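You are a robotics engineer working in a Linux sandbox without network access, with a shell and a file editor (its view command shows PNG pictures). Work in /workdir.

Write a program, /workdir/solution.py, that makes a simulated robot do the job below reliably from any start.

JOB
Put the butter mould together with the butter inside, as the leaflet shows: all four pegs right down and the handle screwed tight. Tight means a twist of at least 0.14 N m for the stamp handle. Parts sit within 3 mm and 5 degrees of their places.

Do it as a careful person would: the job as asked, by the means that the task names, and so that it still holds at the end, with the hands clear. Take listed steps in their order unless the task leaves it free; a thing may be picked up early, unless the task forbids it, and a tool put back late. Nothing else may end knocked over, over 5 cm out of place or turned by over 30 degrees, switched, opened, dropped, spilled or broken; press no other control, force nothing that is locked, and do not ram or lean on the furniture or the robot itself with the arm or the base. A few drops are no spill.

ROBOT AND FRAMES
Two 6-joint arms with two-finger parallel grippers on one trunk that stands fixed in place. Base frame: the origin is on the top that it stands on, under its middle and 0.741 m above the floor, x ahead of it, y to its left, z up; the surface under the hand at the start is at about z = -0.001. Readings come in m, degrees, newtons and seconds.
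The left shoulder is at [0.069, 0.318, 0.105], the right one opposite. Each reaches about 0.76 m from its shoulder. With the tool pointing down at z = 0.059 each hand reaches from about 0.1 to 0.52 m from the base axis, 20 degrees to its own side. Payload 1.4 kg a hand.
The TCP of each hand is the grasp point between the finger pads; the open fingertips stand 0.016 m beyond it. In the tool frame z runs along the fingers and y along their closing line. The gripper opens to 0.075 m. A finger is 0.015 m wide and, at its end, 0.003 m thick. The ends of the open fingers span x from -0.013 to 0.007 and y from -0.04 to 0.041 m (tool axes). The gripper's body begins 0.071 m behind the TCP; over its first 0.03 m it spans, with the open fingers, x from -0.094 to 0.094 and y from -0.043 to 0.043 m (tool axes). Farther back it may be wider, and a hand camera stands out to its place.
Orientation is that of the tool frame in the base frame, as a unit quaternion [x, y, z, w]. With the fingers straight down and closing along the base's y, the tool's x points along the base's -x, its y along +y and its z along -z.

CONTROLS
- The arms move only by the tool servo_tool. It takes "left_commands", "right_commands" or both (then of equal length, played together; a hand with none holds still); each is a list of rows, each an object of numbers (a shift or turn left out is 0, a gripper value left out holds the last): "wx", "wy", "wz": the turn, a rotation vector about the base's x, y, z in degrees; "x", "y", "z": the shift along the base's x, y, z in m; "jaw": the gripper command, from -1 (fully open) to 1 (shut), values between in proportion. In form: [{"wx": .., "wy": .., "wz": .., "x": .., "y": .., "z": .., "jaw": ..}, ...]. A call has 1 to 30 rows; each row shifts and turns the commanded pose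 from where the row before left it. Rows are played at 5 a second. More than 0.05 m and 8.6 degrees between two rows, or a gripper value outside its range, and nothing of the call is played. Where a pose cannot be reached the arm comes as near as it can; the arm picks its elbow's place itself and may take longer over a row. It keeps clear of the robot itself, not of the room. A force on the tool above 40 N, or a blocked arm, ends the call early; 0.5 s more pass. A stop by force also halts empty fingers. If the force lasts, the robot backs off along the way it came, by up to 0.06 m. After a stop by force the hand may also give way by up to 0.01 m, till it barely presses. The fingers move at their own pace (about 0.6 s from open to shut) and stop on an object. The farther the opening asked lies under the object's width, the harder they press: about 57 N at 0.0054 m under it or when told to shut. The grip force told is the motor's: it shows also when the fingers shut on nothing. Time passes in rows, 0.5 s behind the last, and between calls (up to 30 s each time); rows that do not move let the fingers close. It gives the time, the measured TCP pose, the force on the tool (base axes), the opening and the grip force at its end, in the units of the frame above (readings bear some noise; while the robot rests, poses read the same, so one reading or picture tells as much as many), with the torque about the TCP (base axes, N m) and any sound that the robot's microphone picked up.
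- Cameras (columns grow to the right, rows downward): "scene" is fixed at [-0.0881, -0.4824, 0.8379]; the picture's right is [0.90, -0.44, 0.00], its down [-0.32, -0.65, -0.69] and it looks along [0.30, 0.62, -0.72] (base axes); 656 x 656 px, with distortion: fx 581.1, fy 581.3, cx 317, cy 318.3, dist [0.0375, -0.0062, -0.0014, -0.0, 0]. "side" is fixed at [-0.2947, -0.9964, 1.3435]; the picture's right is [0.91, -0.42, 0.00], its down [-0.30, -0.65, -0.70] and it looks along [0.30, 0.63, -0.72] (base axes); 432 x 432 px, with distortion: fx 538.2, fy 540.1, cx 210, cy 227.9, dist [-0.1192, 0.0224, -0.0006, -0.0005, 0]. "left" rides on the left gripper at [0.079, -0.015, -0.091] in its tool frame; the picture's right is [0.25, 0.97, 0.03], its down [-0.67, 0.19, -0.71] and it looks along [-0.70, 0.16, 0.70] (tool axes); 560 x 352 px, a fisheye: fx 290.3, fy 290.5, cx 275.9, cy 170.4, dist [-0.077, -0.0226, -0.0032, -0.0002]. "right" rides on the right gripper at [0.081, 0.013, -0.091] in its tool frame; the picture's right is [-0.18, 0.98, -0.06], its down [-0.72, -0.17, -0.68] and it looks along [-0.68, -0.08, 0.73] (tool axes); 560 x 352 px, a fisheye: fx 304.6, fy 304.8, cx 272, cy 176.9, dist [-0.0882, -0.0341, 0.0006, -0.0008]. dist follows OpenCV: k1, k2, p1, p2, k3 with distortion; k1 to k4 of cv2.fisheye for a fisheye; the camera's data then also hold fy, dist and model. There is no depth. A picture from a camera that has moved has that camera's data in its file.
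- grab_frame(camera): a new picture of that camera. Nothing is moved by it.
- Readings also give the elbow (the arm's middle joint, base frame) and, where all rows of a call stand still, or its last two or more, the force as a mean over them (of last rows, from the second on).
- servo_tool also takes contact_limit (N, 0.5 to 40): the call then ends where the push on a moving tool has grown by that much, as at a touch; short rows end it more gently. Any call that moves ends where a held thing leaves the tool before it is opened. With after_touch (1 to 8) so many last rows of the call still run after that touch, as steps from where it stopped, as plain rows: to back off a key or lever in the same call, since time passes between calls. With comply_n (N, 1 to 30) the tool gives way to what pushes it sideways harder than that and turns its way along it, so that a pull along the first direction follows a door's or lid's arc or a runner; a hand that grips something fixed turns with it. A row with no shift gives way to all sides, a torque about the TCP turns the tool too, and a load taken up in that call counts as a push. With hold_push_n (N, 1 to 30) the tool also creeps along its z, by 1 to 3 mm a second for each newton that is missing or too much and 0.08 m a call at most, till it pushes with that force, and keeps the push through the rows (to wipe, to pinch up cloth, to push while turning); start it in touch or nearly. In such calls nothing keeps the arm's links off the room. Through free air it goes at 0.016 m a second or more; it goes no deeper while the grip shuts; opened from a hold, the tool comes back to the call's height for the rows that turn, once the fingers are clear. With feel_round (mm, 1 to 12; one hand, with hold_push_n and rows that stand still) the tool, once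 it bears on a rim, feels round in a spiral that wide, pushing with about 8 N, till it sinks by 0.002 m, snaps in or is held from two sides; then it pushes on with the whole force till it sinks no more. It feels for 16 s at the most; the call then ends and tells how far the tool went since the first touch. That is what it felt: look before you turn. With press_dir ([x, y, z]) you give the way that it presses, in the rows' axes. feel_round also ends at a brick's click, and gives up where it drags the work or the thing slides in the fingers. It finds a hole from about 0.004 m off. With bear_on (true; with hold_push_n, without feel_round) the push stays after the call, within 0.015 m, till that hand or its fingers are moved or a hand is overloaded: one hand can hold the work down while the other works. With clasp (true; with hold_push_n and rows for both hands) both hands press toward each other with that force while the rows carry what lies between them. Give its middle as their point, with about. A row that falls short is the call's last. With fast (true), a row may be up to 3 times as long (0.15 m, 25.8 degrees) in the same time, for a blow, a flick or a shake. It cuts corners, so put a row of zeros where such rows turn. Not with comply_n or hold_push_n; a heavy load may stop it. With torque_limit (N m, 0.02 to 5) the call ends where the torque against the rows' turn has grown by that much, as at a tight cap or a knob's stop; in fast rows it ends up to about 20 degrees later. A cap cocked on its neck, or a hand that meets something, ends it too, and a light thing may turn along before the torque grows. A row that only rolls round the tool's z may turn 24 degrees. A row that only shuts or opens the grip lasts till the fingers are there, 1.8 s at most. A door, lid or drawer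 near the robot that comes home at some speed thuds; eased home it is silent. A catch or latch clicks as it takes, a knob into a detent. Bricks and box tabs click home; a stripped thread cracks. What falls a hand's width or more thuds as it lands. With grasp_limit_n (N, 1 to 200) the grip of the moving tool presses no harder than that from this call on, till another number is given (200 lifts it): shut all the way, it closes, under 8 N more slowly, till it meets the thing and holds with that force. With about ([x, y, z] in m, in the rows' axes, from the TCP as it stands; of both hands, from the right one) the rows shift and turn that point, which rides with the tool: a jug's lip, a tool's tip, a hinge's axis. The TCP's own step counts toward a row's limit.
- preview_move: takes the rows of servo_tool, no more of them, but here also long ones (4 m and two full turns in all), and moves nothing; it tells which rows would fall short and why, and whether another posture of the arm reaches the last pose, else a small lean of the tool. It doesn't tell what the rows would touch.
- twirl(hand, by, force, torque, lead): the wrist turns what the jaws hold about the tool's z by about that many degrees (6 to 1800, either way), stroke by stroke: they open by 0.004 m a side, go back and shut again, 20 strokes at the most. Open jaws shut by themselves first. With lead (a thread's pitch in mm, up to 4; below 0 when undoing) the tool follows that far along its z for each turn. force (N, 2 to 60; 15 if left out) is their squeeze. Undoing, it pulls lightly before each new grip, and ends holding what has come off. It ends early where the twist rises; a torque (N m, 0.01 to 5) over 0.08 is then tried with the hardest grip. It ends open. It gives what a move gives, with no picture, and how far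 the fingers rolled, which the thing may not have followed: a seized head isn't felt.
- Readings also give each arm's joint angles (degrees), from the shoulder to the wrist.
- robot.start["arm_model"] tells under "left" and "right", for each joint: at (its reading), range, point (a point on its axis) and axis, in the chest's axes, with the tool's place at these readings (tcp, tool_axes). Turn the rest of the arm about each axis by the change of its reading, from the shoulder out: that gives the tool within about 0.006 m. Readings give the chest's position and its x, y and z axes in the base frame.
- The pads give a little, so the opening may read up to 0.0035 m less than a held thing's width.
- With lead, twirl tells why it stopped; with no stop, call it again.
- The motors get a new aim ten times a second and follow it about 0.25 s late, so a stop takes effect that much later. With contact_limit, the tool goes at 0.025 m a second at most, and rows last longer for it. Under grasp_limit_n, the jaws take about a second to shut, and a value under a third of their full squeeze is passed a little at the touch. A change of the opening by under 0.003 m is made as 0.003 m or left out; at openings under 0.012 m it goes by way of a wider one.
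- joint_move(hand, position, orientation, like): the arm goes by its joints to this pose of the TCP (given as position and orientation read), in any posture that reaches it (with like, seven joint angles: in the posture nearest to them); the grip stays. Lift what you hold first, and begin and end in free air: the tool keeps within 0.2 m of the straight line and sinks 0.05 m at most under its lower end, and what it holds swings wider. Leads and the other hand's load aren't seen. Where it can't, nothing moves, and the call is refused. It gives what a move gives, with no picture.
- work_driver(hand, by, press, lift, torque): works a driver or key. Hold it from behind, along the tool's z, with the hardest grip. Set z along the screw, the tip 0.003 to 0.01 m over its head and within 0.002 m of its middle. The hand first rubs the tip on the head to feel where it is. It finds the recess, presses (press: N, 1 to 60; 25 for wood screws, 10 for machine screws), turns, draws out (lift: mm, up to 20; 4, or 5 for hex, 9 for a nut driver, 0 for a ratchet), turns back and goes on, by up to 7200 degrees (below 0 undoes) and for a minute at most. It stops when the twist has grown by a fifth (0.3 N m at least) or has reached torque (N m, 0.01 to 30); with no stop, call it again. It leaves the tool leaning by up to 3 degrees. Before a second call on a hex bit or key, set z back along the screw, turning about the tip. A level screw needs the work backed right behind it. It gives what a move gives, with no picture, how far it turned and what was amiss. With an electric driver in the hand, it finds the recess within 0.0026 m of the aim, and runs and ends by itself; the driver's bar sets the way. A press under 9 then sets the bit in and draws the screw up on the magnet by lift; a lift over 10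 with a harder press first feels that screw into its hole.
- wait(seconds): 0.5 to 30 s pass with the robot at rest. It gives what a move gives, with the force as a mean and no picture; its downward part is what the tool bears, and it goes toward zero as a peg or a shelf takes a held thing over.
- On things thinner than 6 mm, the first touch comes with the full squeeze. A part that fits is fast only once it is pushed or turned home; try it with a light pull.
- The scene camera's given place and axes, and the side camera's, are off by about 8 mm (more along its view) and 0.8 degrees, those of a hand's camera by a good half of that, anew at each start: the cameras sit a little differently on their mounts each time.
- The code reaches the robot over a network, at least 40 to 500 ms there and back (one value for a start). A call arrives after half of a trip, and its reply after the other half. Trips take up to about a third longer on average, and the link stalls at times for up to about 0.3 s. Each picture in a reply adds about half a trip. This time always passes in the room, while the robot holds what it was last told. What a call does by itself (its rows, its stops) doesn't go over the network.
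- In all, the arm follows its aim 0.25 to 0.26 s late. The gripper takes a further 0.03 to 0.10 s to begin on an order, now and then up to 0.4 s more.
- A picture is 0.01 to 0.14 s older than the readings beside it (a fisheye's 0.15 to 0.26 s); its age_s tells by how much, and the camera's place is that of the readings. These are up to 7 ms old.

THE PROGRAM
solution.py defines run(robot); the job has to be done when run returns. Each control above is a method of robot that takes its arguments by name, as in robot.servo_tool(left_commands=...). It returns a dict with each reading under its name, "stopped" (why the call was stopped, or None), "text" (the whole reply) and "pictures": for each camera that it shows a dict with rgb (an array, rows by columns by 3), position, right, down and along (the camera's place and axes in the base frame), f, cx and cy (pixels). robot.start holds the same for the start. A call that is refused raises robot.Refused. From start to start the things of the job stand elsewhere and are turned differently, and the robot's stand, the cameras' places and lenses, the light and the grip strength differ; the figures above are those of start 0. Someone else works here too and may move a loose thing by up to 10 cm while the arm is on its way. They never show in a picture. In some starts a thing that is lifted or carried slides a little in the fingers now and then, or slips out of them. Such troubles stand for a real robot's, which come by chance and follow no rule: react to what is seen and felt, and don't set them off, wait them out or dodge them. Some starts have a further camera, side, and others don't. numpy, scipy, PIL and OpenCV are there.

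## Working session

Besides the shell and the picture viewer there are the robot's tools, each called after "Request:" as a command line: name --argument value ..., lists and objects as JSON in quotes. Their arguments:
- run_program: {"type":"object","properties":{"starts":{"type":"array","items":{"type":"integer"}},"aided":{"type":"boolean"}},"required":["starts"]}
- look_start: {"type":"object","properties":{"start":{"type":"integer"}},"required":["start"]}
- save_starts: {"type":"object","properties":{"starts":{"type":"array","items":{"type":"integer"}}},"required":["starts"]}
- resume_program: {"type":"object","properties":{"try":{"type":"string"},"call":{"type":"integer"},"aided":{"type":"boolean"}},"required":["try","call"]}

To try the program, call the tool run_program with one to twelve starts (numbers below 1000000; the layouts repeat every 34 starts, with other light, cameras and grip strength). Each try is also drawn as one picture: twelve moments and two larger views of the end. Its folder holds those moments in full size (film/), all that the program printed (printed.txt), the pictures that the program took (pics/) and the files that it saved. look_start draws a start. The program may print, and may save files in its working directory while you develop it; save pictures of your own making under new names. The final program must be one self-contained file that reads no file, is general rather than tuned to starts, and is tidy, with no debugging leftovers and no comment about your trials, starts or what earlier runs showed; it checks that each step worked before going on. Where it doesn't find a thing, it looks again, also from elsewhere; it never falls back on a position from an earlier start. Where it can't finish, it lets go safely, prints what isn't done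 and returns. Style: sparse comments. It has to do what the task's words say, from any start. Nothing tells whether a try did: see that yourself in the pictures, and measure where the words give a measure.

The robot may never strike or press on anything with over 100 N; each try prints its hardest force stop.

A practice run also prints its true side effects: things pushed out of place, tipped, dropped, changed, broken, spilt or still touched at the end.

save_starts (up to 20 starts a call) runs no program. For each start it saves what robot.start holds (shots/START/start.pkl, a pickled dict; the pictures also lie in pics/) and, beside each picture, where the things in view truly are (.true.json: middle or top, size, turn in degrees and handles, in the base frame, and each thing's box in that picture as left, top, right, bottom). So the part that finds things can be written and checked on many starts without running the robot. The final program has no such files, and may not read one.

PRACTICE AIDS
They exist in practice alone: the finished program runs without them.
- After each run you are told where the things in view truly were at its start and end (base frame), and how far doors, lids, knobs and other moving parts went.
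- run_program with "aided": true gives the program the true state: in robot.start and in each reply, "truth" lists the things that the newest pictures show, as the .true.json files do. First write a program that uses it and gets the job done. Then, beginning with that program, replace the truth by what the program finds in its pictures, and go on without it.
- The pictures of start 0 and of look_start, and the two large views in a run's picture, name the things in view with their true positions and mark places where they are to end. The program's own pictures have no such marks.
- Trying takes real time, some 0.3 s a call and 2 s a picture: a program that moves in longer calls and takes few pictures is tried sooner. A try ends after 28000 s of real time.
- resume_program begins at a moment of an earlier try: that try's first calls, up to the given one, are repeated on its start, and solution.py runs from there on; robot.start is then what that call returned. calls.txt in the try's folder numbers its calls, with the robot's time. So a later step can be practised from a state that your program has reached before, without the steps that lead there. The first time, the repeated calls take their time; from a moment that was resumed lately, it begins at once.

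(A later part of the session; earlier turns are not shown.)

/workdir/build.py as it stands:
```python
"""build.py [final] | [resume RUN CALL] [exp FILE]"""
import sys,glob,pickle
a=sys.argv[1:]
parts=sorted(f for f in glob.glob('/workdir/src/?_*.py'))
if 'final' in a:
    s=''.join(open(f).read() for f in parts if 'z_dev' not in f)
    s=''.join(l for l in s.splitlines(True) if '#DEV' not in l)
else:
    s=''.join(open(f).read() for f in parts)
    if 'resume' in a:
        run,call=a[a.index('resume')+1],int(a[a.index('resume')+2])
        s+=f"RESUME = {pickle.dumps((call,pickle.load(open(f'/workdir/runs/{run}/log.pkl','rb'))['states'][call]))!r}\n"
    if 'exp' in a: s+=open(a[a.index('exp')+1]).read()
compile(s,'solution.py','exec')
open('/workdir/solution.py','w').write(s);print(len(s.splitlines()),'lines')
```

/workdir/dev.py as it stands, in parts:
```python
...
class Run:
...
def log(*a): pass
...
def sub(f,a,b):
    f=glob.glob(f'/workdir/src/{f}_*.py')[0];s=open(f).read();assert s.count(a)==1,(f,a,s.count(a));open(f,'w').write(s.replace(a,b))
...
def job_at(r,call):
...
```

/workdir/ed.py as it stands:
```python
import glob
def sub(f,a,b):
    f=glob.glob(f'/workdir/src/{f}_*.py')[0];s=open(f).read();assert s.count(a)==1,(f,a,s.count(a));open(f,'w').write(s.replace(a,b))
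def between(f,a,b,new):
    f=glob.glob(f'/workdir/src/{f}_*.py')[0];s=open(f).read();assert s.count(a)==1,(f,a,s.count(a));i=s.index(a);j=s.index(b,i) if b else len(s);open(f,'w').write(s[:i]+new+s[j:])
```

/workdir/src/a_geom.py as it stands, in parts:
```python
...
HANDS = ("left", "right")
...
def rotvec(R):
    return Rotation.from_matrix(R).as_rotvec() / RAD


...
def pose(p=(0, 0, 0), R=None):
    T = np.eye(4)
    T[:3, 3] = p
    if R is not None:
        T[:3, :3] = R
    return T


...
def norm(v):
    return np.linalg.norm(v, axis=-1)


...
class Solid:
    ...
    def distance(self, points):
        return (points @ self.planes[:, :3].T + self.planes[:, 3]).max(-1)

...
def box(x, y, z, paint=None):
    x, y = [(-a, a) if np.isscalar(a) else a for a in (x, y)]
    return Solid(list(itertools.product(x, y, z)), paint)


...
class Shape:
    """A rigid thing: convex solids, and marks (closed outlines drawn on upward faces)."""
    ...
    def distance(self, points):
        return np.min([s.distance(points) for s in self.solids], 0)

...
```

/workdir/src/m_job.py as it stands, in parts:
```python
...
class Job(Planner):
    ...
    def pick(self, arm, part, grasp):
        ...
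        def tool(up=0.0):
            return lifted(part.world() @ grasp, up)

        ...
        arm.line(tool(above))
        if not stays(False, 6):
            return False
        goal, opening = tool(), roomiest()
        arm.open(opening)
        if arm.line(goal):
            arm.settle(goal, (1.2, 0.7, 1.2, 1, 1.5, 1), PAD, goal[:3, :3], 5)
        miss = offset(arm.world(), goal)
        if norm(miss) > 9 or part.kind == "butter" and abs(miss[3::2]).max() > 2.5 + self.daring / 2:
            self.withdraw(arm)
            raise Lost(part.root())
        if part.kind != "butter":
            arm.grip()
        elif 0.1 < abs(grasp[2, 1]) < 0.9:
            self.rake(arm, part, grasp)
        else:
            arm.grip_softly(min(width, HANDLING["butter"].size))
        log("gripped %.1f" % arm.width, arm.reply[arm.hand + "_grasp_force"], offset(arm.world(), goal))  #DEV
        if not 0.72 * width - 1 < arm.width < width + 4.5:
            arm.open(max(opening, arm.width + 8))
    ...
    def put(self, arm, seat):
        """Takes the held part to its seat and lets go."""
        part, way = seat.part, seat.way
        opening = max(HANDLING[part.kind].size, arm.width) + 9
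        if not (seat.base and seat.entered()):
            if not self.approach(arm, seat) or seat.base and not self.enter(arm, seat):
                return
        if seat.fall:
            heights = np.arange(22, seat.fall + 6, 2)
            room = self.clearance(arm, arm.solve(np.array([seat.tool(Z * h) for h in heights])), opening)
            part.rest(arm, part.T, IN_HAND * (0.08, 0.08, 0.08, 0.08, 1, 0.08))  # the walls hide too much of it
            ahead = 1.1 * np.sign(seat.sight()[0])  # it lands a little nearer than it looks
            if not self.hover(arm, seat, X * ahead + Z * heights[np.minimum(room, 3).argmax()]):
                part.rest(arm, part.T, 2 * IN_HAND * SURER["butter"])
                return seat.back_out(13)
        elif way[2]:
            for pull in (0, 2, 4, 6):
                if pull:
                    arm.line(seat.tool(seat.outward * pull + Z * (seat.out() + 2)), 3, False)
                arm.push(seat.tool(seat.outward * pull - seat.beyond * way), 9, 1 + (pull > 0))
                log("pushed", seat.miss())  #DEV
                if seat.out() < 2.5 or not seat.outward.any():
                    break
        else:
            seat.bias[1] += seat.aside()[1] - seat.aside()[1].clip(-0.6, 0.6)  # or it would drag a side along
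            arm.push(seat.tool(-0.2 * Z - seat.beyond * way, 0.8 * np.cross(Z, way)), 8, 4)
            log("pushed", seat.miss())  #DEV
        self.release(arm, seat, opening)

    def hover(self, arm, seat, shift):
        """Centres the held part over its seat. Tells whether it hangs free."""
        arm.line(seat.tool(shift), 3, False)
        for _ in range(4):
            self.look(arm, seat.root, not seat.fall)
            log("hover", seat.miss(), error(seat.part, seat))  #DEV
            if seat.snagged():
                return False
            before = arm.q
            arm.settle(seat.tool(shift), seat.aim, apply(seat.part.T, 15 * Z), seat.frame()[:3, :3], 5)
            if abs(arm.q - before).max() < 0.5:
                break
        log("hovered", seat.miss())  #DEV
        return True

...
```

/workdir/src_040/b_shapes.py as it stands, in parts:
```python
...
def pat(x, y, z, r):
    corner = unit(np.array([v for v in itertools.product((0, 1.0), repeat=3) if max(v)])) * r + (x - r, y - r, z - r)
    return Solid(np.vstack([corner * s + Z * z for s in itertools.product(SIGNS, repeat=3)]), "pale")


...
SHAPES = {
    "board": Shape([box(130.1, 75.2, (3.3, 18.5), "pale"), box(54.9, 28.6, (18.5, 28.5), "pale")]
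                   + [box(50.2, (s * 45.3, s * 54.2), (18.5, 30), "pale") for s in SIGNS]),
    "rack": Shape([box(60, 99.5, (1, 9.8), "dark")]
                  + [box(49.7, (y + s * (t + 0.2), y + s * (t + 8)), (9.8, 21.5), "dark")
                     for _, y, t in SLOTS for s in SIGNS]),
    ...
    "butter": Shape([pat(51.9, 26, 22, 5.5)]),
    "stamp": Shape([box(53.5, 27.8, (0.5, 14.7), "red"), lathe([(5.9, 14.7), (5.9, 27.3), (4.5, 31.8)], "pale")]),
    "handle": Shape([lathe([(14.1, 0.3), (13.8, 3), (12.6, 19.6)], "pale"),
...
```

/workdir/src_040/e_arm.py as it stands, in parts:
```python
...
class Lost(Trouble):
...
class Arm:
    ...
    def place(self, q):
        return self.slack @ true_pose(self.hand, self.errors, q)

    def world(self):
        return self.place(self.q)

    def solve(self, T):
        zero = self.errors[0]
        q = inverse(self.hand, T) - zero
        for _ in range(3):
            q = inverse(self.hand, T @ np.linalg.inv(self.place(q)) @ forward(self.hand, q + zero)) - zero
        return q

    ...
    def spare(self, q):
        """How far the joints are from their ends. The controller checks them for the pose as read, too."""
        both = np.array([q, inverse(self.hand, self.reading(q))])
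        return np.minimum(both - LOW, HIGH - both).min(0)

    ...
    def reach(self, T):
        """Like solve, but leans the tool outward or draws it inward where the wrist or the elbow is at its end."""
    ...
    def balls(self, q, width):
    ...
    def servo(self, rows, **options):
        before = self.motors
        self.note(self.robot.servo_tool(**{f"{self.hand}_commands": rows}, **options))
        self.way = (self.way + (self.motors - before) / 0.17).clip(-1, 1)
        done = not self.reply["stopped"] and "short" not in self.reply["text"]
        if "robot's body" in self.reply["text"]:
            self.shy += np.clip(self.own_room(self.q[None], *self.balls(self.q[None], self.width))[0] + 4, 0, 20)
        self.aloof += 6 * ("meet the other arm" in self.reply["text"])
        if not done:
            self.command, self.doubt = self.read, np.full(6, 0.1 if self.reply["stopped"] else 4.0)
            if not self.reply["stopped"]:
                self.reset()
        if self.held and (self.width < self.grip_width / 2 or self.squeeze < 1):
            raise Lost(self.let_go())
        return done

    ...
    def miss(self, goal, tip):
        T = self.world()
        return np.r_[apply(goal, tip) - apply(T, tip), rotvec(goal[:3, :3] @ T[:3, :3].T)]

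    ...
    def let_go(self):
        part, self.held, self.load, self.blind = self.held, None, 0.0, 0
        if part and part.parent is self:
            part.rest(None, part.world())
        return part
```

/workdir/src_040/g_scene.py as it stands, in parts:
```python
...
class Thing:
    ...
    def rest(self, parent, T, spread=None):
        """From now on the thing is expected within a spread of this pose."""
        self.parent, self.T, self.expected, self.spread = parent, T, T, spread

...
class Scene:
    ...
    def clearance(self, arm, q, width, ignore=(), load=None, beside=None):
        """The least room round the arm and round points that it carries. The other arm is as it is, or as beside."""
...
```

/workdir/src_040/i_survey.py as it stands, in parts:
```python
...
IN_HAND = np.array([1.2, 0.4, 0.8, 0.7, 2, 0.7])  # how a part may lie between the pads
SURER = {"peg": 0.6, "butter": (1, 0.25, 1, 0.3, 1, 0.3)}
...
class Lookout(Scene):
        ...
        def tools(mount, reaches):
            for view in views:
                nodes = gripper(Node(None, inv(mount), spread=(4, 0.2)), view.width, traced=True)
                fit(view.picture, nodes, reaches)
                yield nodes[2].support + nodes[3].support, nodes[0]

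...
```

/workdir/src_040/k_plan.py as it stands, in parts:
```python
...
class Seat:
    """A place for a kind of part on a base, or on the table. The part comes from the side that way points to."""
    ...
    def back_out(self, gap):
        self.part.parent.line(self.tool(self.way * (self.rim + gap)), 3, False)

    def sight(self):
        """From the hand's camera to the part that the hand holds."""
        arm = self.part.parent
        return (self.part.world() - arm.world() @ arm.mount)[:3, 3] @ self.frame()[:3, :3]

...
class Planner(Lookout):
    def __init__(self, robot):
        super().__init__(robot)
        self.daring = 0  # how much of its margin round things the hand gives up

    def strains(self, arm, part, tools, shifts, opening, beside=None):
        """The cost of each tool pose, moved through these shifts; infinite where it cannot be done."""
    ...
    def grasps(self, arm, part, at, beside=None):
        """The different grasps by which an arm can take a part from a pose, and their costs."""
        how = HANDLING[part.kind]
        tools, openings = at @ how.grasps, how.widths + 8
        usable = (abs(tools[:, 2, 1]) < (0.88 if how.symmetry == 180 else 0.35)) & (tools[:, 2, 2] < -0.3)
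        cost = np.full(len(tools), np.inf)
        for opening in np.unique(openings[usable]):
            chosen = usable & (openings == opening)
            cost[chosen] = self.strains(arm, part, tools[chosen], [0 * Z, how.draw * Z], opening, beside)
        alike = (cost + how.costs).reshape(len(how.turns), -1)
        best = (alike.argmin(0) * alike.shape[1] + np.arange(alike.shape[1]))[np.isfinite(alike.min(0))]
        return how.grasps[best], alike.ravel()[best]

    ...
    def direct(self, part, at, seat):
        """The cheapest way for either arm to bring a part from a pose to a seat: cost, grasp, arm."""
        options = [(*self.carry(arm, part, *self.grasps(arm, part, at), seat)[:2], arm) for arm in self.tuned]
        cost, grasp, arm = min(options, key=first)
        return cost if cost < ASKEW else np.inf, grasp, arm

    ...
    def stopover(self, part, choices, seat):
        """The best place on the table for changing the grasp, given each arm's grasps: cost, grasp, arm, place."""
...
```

```bash
cd /workdir && python3 - <<'E'
from ed import *
sub('b','''    "stamp": Shape([box(53.5''','''    "shaded butter": Shape([pat(51.7, 25.45, 22, 5.5)]),
    "stamp": Shape([box(53.5''')
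between('m','''        if seat.fall:
            heights =''','''        elif way[2]:
            for pull''','''        if seat.fall:
            if not self.lower(arm, seat, opening):
                part.rest(arm, part.T, 2 * IN_HAND * SURER["butter"])
                return seat.back_out(13)
''')
sub('m','''    def hover(self, arm, seat, shift):''','''    def lower(self, arm, seat, opening):
        """Takes the butter as far down as the fingers can go. Tells whether it hangs free."""
        butter, heights = seat.part, np.arange(22, seat.fall + 6, 2)
        room = self.clearance(arm, arm.solve(np.array([seat.tool(Z * h) for h in heights])), opening)
        ahead = 0.9 * np.sign(seat.sight()[0])  # it lands a little nearer than it looks
        butter.rest(arm, butter.T, IN_HAND * (0.08, 0.08, 0.08, 0.08, 1, 0.08))  # the walls hide too much of it
        butter.shape = SHAPES["shaded butter"]
        try:
            return self.hover(arm, seat, X * ahead + Z * heights[np.minimum(room, 3).argmax()])
        finally:
            butter.shape = SHAPES["butter"]

    def hover(self, arm, seat, shift):''')
sub('m','''abs(miss[3::2]).max() > 2.5 + self.daring / 2:
''','''abs(miss[3::2]).max() > 2.5 + self.daring / 2:
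            log("BALKED", miss, arm.reply[arm.hand + "_force"], room(opening, 0).round(1))  #DEV
            self.balked.append((arm, goal))
''')
sub('k','''        self.daring = 0  # how much of its margin round things the hand gives up
''','''        self.daring = 0  # how much of its margin round things the hand gives up
        self.balked = []  # arms, and tool poses that they did not get to
''')
sub('k','''        alike = (cost + how.costs)''','''        for tool in (tool for who, tool in self.balked if who is arm):
            cost += 3 * (norm((tools - tool)[:, :3, 3]) < 20) * (norm(rotvec(tools[:, :3, :3] @ tool[:3, :3].T)) < 8)
        alike = (cost + how.costs)''')
sub('e','''            raise Lost(self.let_go())''','''            print(f"The {self.held.kind} has slipped from the fingers.")
            raise Lost(self.let_go())''')
E
cat > t103.py <<'E'
from dev import *
r=Run('043_start1035')
for call in (469,516):
    job=job_at(r,call);h=next(t for t in job.things if t.kind=='handle');st=next(t for t in job.things if t.kind=='stamp');seat=Seat('handle',st,pose(Z*26.5),part=h)
    for k in range(5):
        cost,g,arm=job.direct(h,h.world(),seat);via=None
        if cost>10:
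            o=job.stopover(h,{a:job.grasps(a,h,h.world()) for a in job.tuned},seat)
            if o[0]<1.5*cost-14: cost,g,arm,via=o
        T=h.world()@g;print(call,arm.hand,'%.1f'%cost,via and via.T[:3,3],'axes z',T[2,:3],'room %.1f'%job.clearance(arm,arm.reach(T[None]),50,[h])[0]);job.balked.append((arm,T))
E
timeout 500 python3 t103.py; grep -hE "gripped" runs/0{36,37,39,40,43}*/dev.txt | awk '$5>29&&$5<35' | sed -E 's/ +/ /g; s/\[ /[/g; s/.*gripped//' | tr '\n' ';' | cut -c1-2600
```

```text
469 right 7.6 [ 200.   -144.9    14.02] axes z [-0.59  0.01 -0.81] room 6.6
469 left 8.5 [311.57  12.45  14.02] axes z [-0.28  0.01 -0.96] room 7.4
469 right 8.5 [ 200.   -144.9    14.02] axes z [-0.59  0.01 -0.81] room 6.6
469 right 8.8 [ 200.   -144.9    14.02] axes z [-0.72  0.01 -0.69] room 0.3
469 left 9.0 [311.57  12.45  14.02] axes z [-0.44  0.01 -0.9 ] room 6.9
516 left 2.8 None axes z [-0.71  0.   -0.71] room 11.0
516 left 3.6 None axes z [-0.57  0.   -0.82] room 11.1
516 left 4.7 None axes z [-0.42  0.   -0.91] room 11.4
516 right 4.9 None axes z [ 0.26  0.   -0.97] room 14.6
516 left 5.8 None axes z [-0.71  0.   -0.71] room 11.0
```

```bash
cd /workdir && cat > t104.py <<'E'
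from dev import *
r=Run('043_start1035')
for lo,hi,c in((476,485,469),(523,532,516)):
    job=job_at(r,c)
    for m in r.moves:
        if lo<=m[2]<=hi:
            arm=job.arms[HANDS.index(m[1])]
            want=m[4][-1] if m[0]=='follow' else m[3]+m[4]
            print(m[0],m[2],'want-got',(want-m[5]).round(1),'cmd-q',(m[6]-m[5]).round(1),m[7])
            q=m[5]
    print('q',q,'spare',arm.spare(q));cs,rs=arm.balls(q[None],60);h=next(t for t in job.things if t.kind=='handle');d=job.distance(cs[0],[h])-rs;print([(int(i),round(float(d[i]),1)) for i in np.argsort(d)[:6]],len(rs),arm.place(q)[:3,3],arm.errors[0])
E
python3 t104.py; grep -hE "gripped" runs/0{36,37,39,40,43}*/dev.txt | sed -E 's/.*gripped//; s/[][]//g' | awk '{m=sqrt($3*$3+$4*$4+$5*$5); k=int($1/10); n[k]++; if(m>3.5) s[k]=s[k] sprintf(" (%.1f %.1f %.1f)",$3,$4,$5)} END{for(k in n) print k,n[k],s[k]}'
```

```text
follow 477 want-got [ 0.  -1.   2.8 -0.8 -0.4 -0.1] cmd-q [ 0.6  0.1  1.9 -1.6  0.4 -0.1] [-1.8, -1.4, 0.1]
step 478 want-got [ 0.  -0.5  0.   0.9 -0.2 -0.1] cmd-q [ 0.2 -0.5  1.1  1.8 -1.  -0.2] [3.2, 2.8, 0.8]
step 479 want-got [ 0.   1.3  0.3 -1.3 -0.   0.1] cmd-q [-0.  -0.   0.3  0.  -0.   0.1] [-1.9, -1.3, -0.4]
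step 480 want-got [ 0.  -1.7  2.8 -2.   0.  -0. ] cmd-q [-0.1 -1.3  3.9 -3.  -0.8 -0. ] [0.2, 0.8, 2.0]
step 481 want-got [ 0.  -0.2 -0.1  0.3 -0.1 -0.3] cmd-q [-0.1 -1.7  0.6 -0.5 -0.2 -1. ] [0.1, -1.4, -2.6]
step 482 want-got [ 0.   1.9  0.4  0.3  0.1 -0.1] cmd-q [-0.1  0.4  1.1 -0.3  0.1 -0.3] [-2.1, -1.7, 0.8]
step 483 want-got [ 0.  -1.1  1.4 -0.5 -0.  -0.1] cmd-q [-0.1 -0.7  3.2 -1.8 -0.1 -0.2] [4.0, 4.7, 3.5]
step 484 want-got [ 0.  -0.   2.3 -1.2  0.   0.2] cmd-q [-0.1 -0.   2.  -1.  -0.  -0.6] [-3.0, -2.8, 0.7]
step 485 want-got [ 0.   0.1  1.6 -0.9  0.   0.3] cmd-q [-0.1  0.1  3.3 -2.4  0.   0.8] [-0.4, 0.7, 1.9]
q [ 41.58  63.59 -56.96 -41.81  -1.21  -4.69] spare [ 98.42  45.22  -1.61  31.87  84.79 111.31]
[(47, -3.0), (0, 16.1), (28, 16.3), (13, 16.7), (24, 22.2), (1, 22.4)] 48 [521.2  105.31  30.62] [ 0.27  1.14 -0.48 -1.33 -2.1  -2.59]
follow 524 want-got [-0.2  0.   1.  -0.4  0.   0. ] cmd-q [-0.8  1.   1.8 -1.1 -0.8  0. ] [0.4, -0.3, 3.3]
step 525 want-got [0.  0.  0.3 1.1 0.4 0. ] cmd-q [-0.2  0.1  1.4  1.  -0.5  0. ] [1.9, -1.9, 2.6]
step 526 want-got [-0.  -0.   0.7  0.3 -0.2  0.1] cmd-q [0.1 0.  1.9 0.8 0.8 0.1] [0.3, -2.2, 2.9]
step 527 want-got [-0.  -0.   0.2  1.5  0.   0.1] cmd-q [ 0.2 -0.   0.7  3.1 -0.6  0. ] [-0.7, -1.4, 1.3]
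step 528 want-got [-0.   0.  -0.1  1.9  0.   0.2] cmd-q [0.1 0.1 0.4 3.5 0.2 0.1] [-1.3, -1.2, 1.2]
step 529 want-got [-0.   0.  -0.1  1.8 -0.   0.2] cmd-q [0.2 0.1 0.5 3.4 0.1 0.8] [-1.3, -0.3, 1.8]
step 530 want-got [ 0.  -0.   0.   1.8 -0.   0.2] cmd-q [0.2 0.  0.6 3.3 0.1 0.9] [-0.7, -0.5, 1.7]
step 531 want-got [0.  0.  0.  1.8 0.  0.2] cmd-q [0.2 0.  0.6 3.3 0.1 0.9] [-0.3, 0.1, 0.9]
step 532 want-got [0.  0.  0.  1.8 0.  0.2] cmd-q [0.2 0.  0.6 3.3 0.1 0.9] [-1.1, -0.1, 1.8]
q [-66.74  12.78  35.34 -92.94 -15.61 -17.54] spare [73.26 92.78 47.66 83.06 70.25 98.31]
[(47, -3.0), (36, 10.4), (0, 12.6), (13, 12.7), (2, 19.0), (15, 19.1)] 48 [ 194.37 -105.27   25.67] [ 0.16  0.6  -0.85 -0.21 -2.13  1.11]
1 559  (-2.9 -0.2 -3.7) (-1.1 -0.4 -3.5) (1.0 -3.2 -5.7) (-1.1 2.5 3.1) (6.2 -1.5 -3.5) (-0.9 0.4 -3.7) (-0.8 -0.2 -3.9) (3.3 0.1 3.4) (4.2 0.3 4.7) (1.7 -1.9 3.3) (-1.3 -0.2 3.5) (3.7 0.3 5.4) (-4.6 -0.0 -3.4) (-1.2 -1.1 8.0) (3.5 -0.1 0.7) (6.9 0.9 3.4)
3 70  (2.5 -2.0 2.9) (2.3 -0.0 6.8) (4.1 -0.6 2.8) (7.1 -3.0 -0.0)
4 48  (6.1 -2.8 4.8) (-2.0 0.8 -5.1) (2.3 -2.1 2.7)
5 22  (-2.6 -0.0 -4.6) (3.8 -2.5 0.8) (-1.3 0.1 4.1) (1.4 -1.3 -6.2)
```

```bash
cd /workdir && ls && python3 build.py final && wc solution.py && python3 -c "import solution" && grep -n -i "DEV\|open(\|pickle\|truth" solution.py | head; diff final_042.py solution.py
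```

```text
R0.pkl
R1.pkl
a.txt
b.txt
bcases.pkl
build.py
cal.pkl
cases.pkl
chk.py
col.pkl
col2.pkl
d0.txt
d1.txt
dev.py
drops.pkl
drops.py
dry.py
dryall.sh
dv.sh
e1.py
e19.py
e2.py
e20.py
e21.py
e22.py
e23.py
e24.py
e25.py
e26.py
e27.py
e28.py
e29.py
e3.py
e30.py
e31.py
e32.py
e33.py
e34.py
e35.py
e36.py
e37.py
e38.py
ed.py
edit1.py
edit2.py
edit3.py
edit4.py
edit5.py
edit6.py
edit7.py
edit8.py
edit9.py
final_026.py
final_041.py
final_042.py
hist.py
kcases.pkl
kin0.py
lay.py
look.py
mont.py
mv.py
par.pkl
pics
pk.py
runs
sheet.py
shots
show.py
slides.pkl
slides2.pkl
slides3.pkl
slidesb.pkl
sm.sh
solution.py
src
src_015
src_016
src_018
src_019
src_022
src_025
src_027
src_029
src_030
src_035
src_037
src_039b
src_040
start0
sum.sh
t1.py
t10.py
t100.py
t101.py
t102.py
t103.py
t104.py
t11.py
t12.py
t13.py
t14.py
t14b.py
t15.py
t15b.py
t16.py
t17.py
t18.py
t19.py
t2.py
t20.py
t21.py
t22.py
t23.py
t24.py
t25.py
t26.py
t27.py
t28.py
t29.py
t3.py
t30.py
t31.py
t32.py
t33.py
t34.py
t35.py
t36.py
t37.py
t38.py
t39.py
t4.py
t40.py
t41.py
t42.py
t43.py
t44.py
t45.py
t46.py
t47.py
t48.py
t49.py
t5.py
t50.py
t51.py
t52.py
t53.py
t54.py
t55.py
t56.py
t57.py
t58.py
t59.py
t6.py
t60.py
t61.py
t62.py
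t63.py
t64.py
t65.py
t66.py
t67.py
t68.py
t69.py
t7.py
t70.py
t71.py
t72.py
t73.py
t74.py
t75.py
t76.py
t77.py
t78.py
t79.py
t8.py
t80.py
t81.py
t82.py
t83.py
t84.py
t85.py
t86.py
t86b.py
t87.py
t88.py
t89.py
t9.py
t90.py
t91.py
t92.py
t93.py
t94.py
t95.py
t96.py
t97.py
t98.py
t99.py
tr.py
tr2.py
wcases.pkl
why.py
x10.py
x11.py
x12.py
x13.py
x14.py
2323 lines
  2323  14755 116852 solution.py
153:        """Like distance, but closer to the truth round corners."""
757:    def open(self, width=75.0, rows=2, **options):
761:        self.open(width, 4, grasp_limit_n=force)
768:            self.open(wide)
1253:                    arm.open(width)
1256:            arm.open()
1282:                arm.open()
1809:            arm.open(roomiest())
1817:        arm.open(opening)
1832:            arm.open(max(opening, arm.width + 8))
266a267
>     "shaded butter": Shape([pat(51.7, 25.45, 22, 5.5)]),
637a639
>             print(f"The {self.held.kind} has slipped from the fingers.")
1654a1657
>         self.balked = []  # arms, and tool poses that they did not get to
1684a1688,1689
>         for tool in (tool for who, tool in self.balked if who is arm):
>             cost += 3 * (norm((tools - tool)[:, :3, 3]) < 20) * (norm(rotvec(tools[:, :3, :3] @ tool[:3, :3].T)) < 8)
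1816a1822
>             self.balked.append((arm, goal))
1997,2001c2003
<             heights = np.arange(22, seat.fall + 6, 2)
<             room = self.clearance(arm, arm.solve(np.array([seat.tool(Z * h) for h in heights])), opening)
<             part.rest(arm, part.T, IN_HAND * (0.08, 0.08, 0.08, 0.08, 1, 0.08))  # the walls hide too much of it
<             ahead = 1.1 * np.sign(seat.sight()[0])  # it lands a little nearer than it looks
<             if not self.hover(arm, seat, X * ahead + Z * heights[np.minimum(room, 3).argmax()]):
---
>             if not self.lower(arm, seat, opening):
2014a2017,2028
> 
>     def lower(self, arm, seat, opening):
>         """Takes the butter as far down as the fingers can go. Tells whether it hangs free."""
>         butter, heights = seat.part, np.arange(22, seat.fall + 6, 2)
>         room = self.clearance(arm, arm.solve(np.array([seat.tool(Z * h) for h in heights])), opening)
>         ahead = 0.9 * np.sign(seat.sight()[0])  # it lands a little nearer than it looks
>         butter.rest(arm, butter.T, IN_HAND * (0.08, 0.08, 0.08, 0.08, 1, 0.08))  # the walls hide too much of it
>         butter.shape = SHAPES["shaded butter"]
>         try:
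>             return self.hover(arm, seat, X * ahead + Z * heights[np.minimum(room, 3).argmax()])
>         finally:
>             butter.shape = SHAPES["butter"]
```

```bash
cd /workdir && cp solution.py final_044.py && cat chk.py
```

```text
import sys,numpy as np
# line: start bx by yaw | 2 sides, 2 ends, 4 pegs, butter, stamp (x y each, mm)
G=[(0,36.7)]*2+[(61,0)]*2+[(75.6,36.7)]*4+[(0,0)]*2
for l in sys.stdin:
    v=np.array(l.split(),float)
    if not len(v): continue
    a=np.radians(v[3]);R=np.array([[np.cos(a),-np.sin(a)],[np.sin(a),np.cos(a)]])
    P=(v[4:].reshape(-1,2)-v[1:3])@R;e=np.linalg.norm(abs(P)-G,axis=1)
    print(int(v[0]),e.round(1),'max %.1f'%np.nanmax(e),'butter',P[8].round(1))
```

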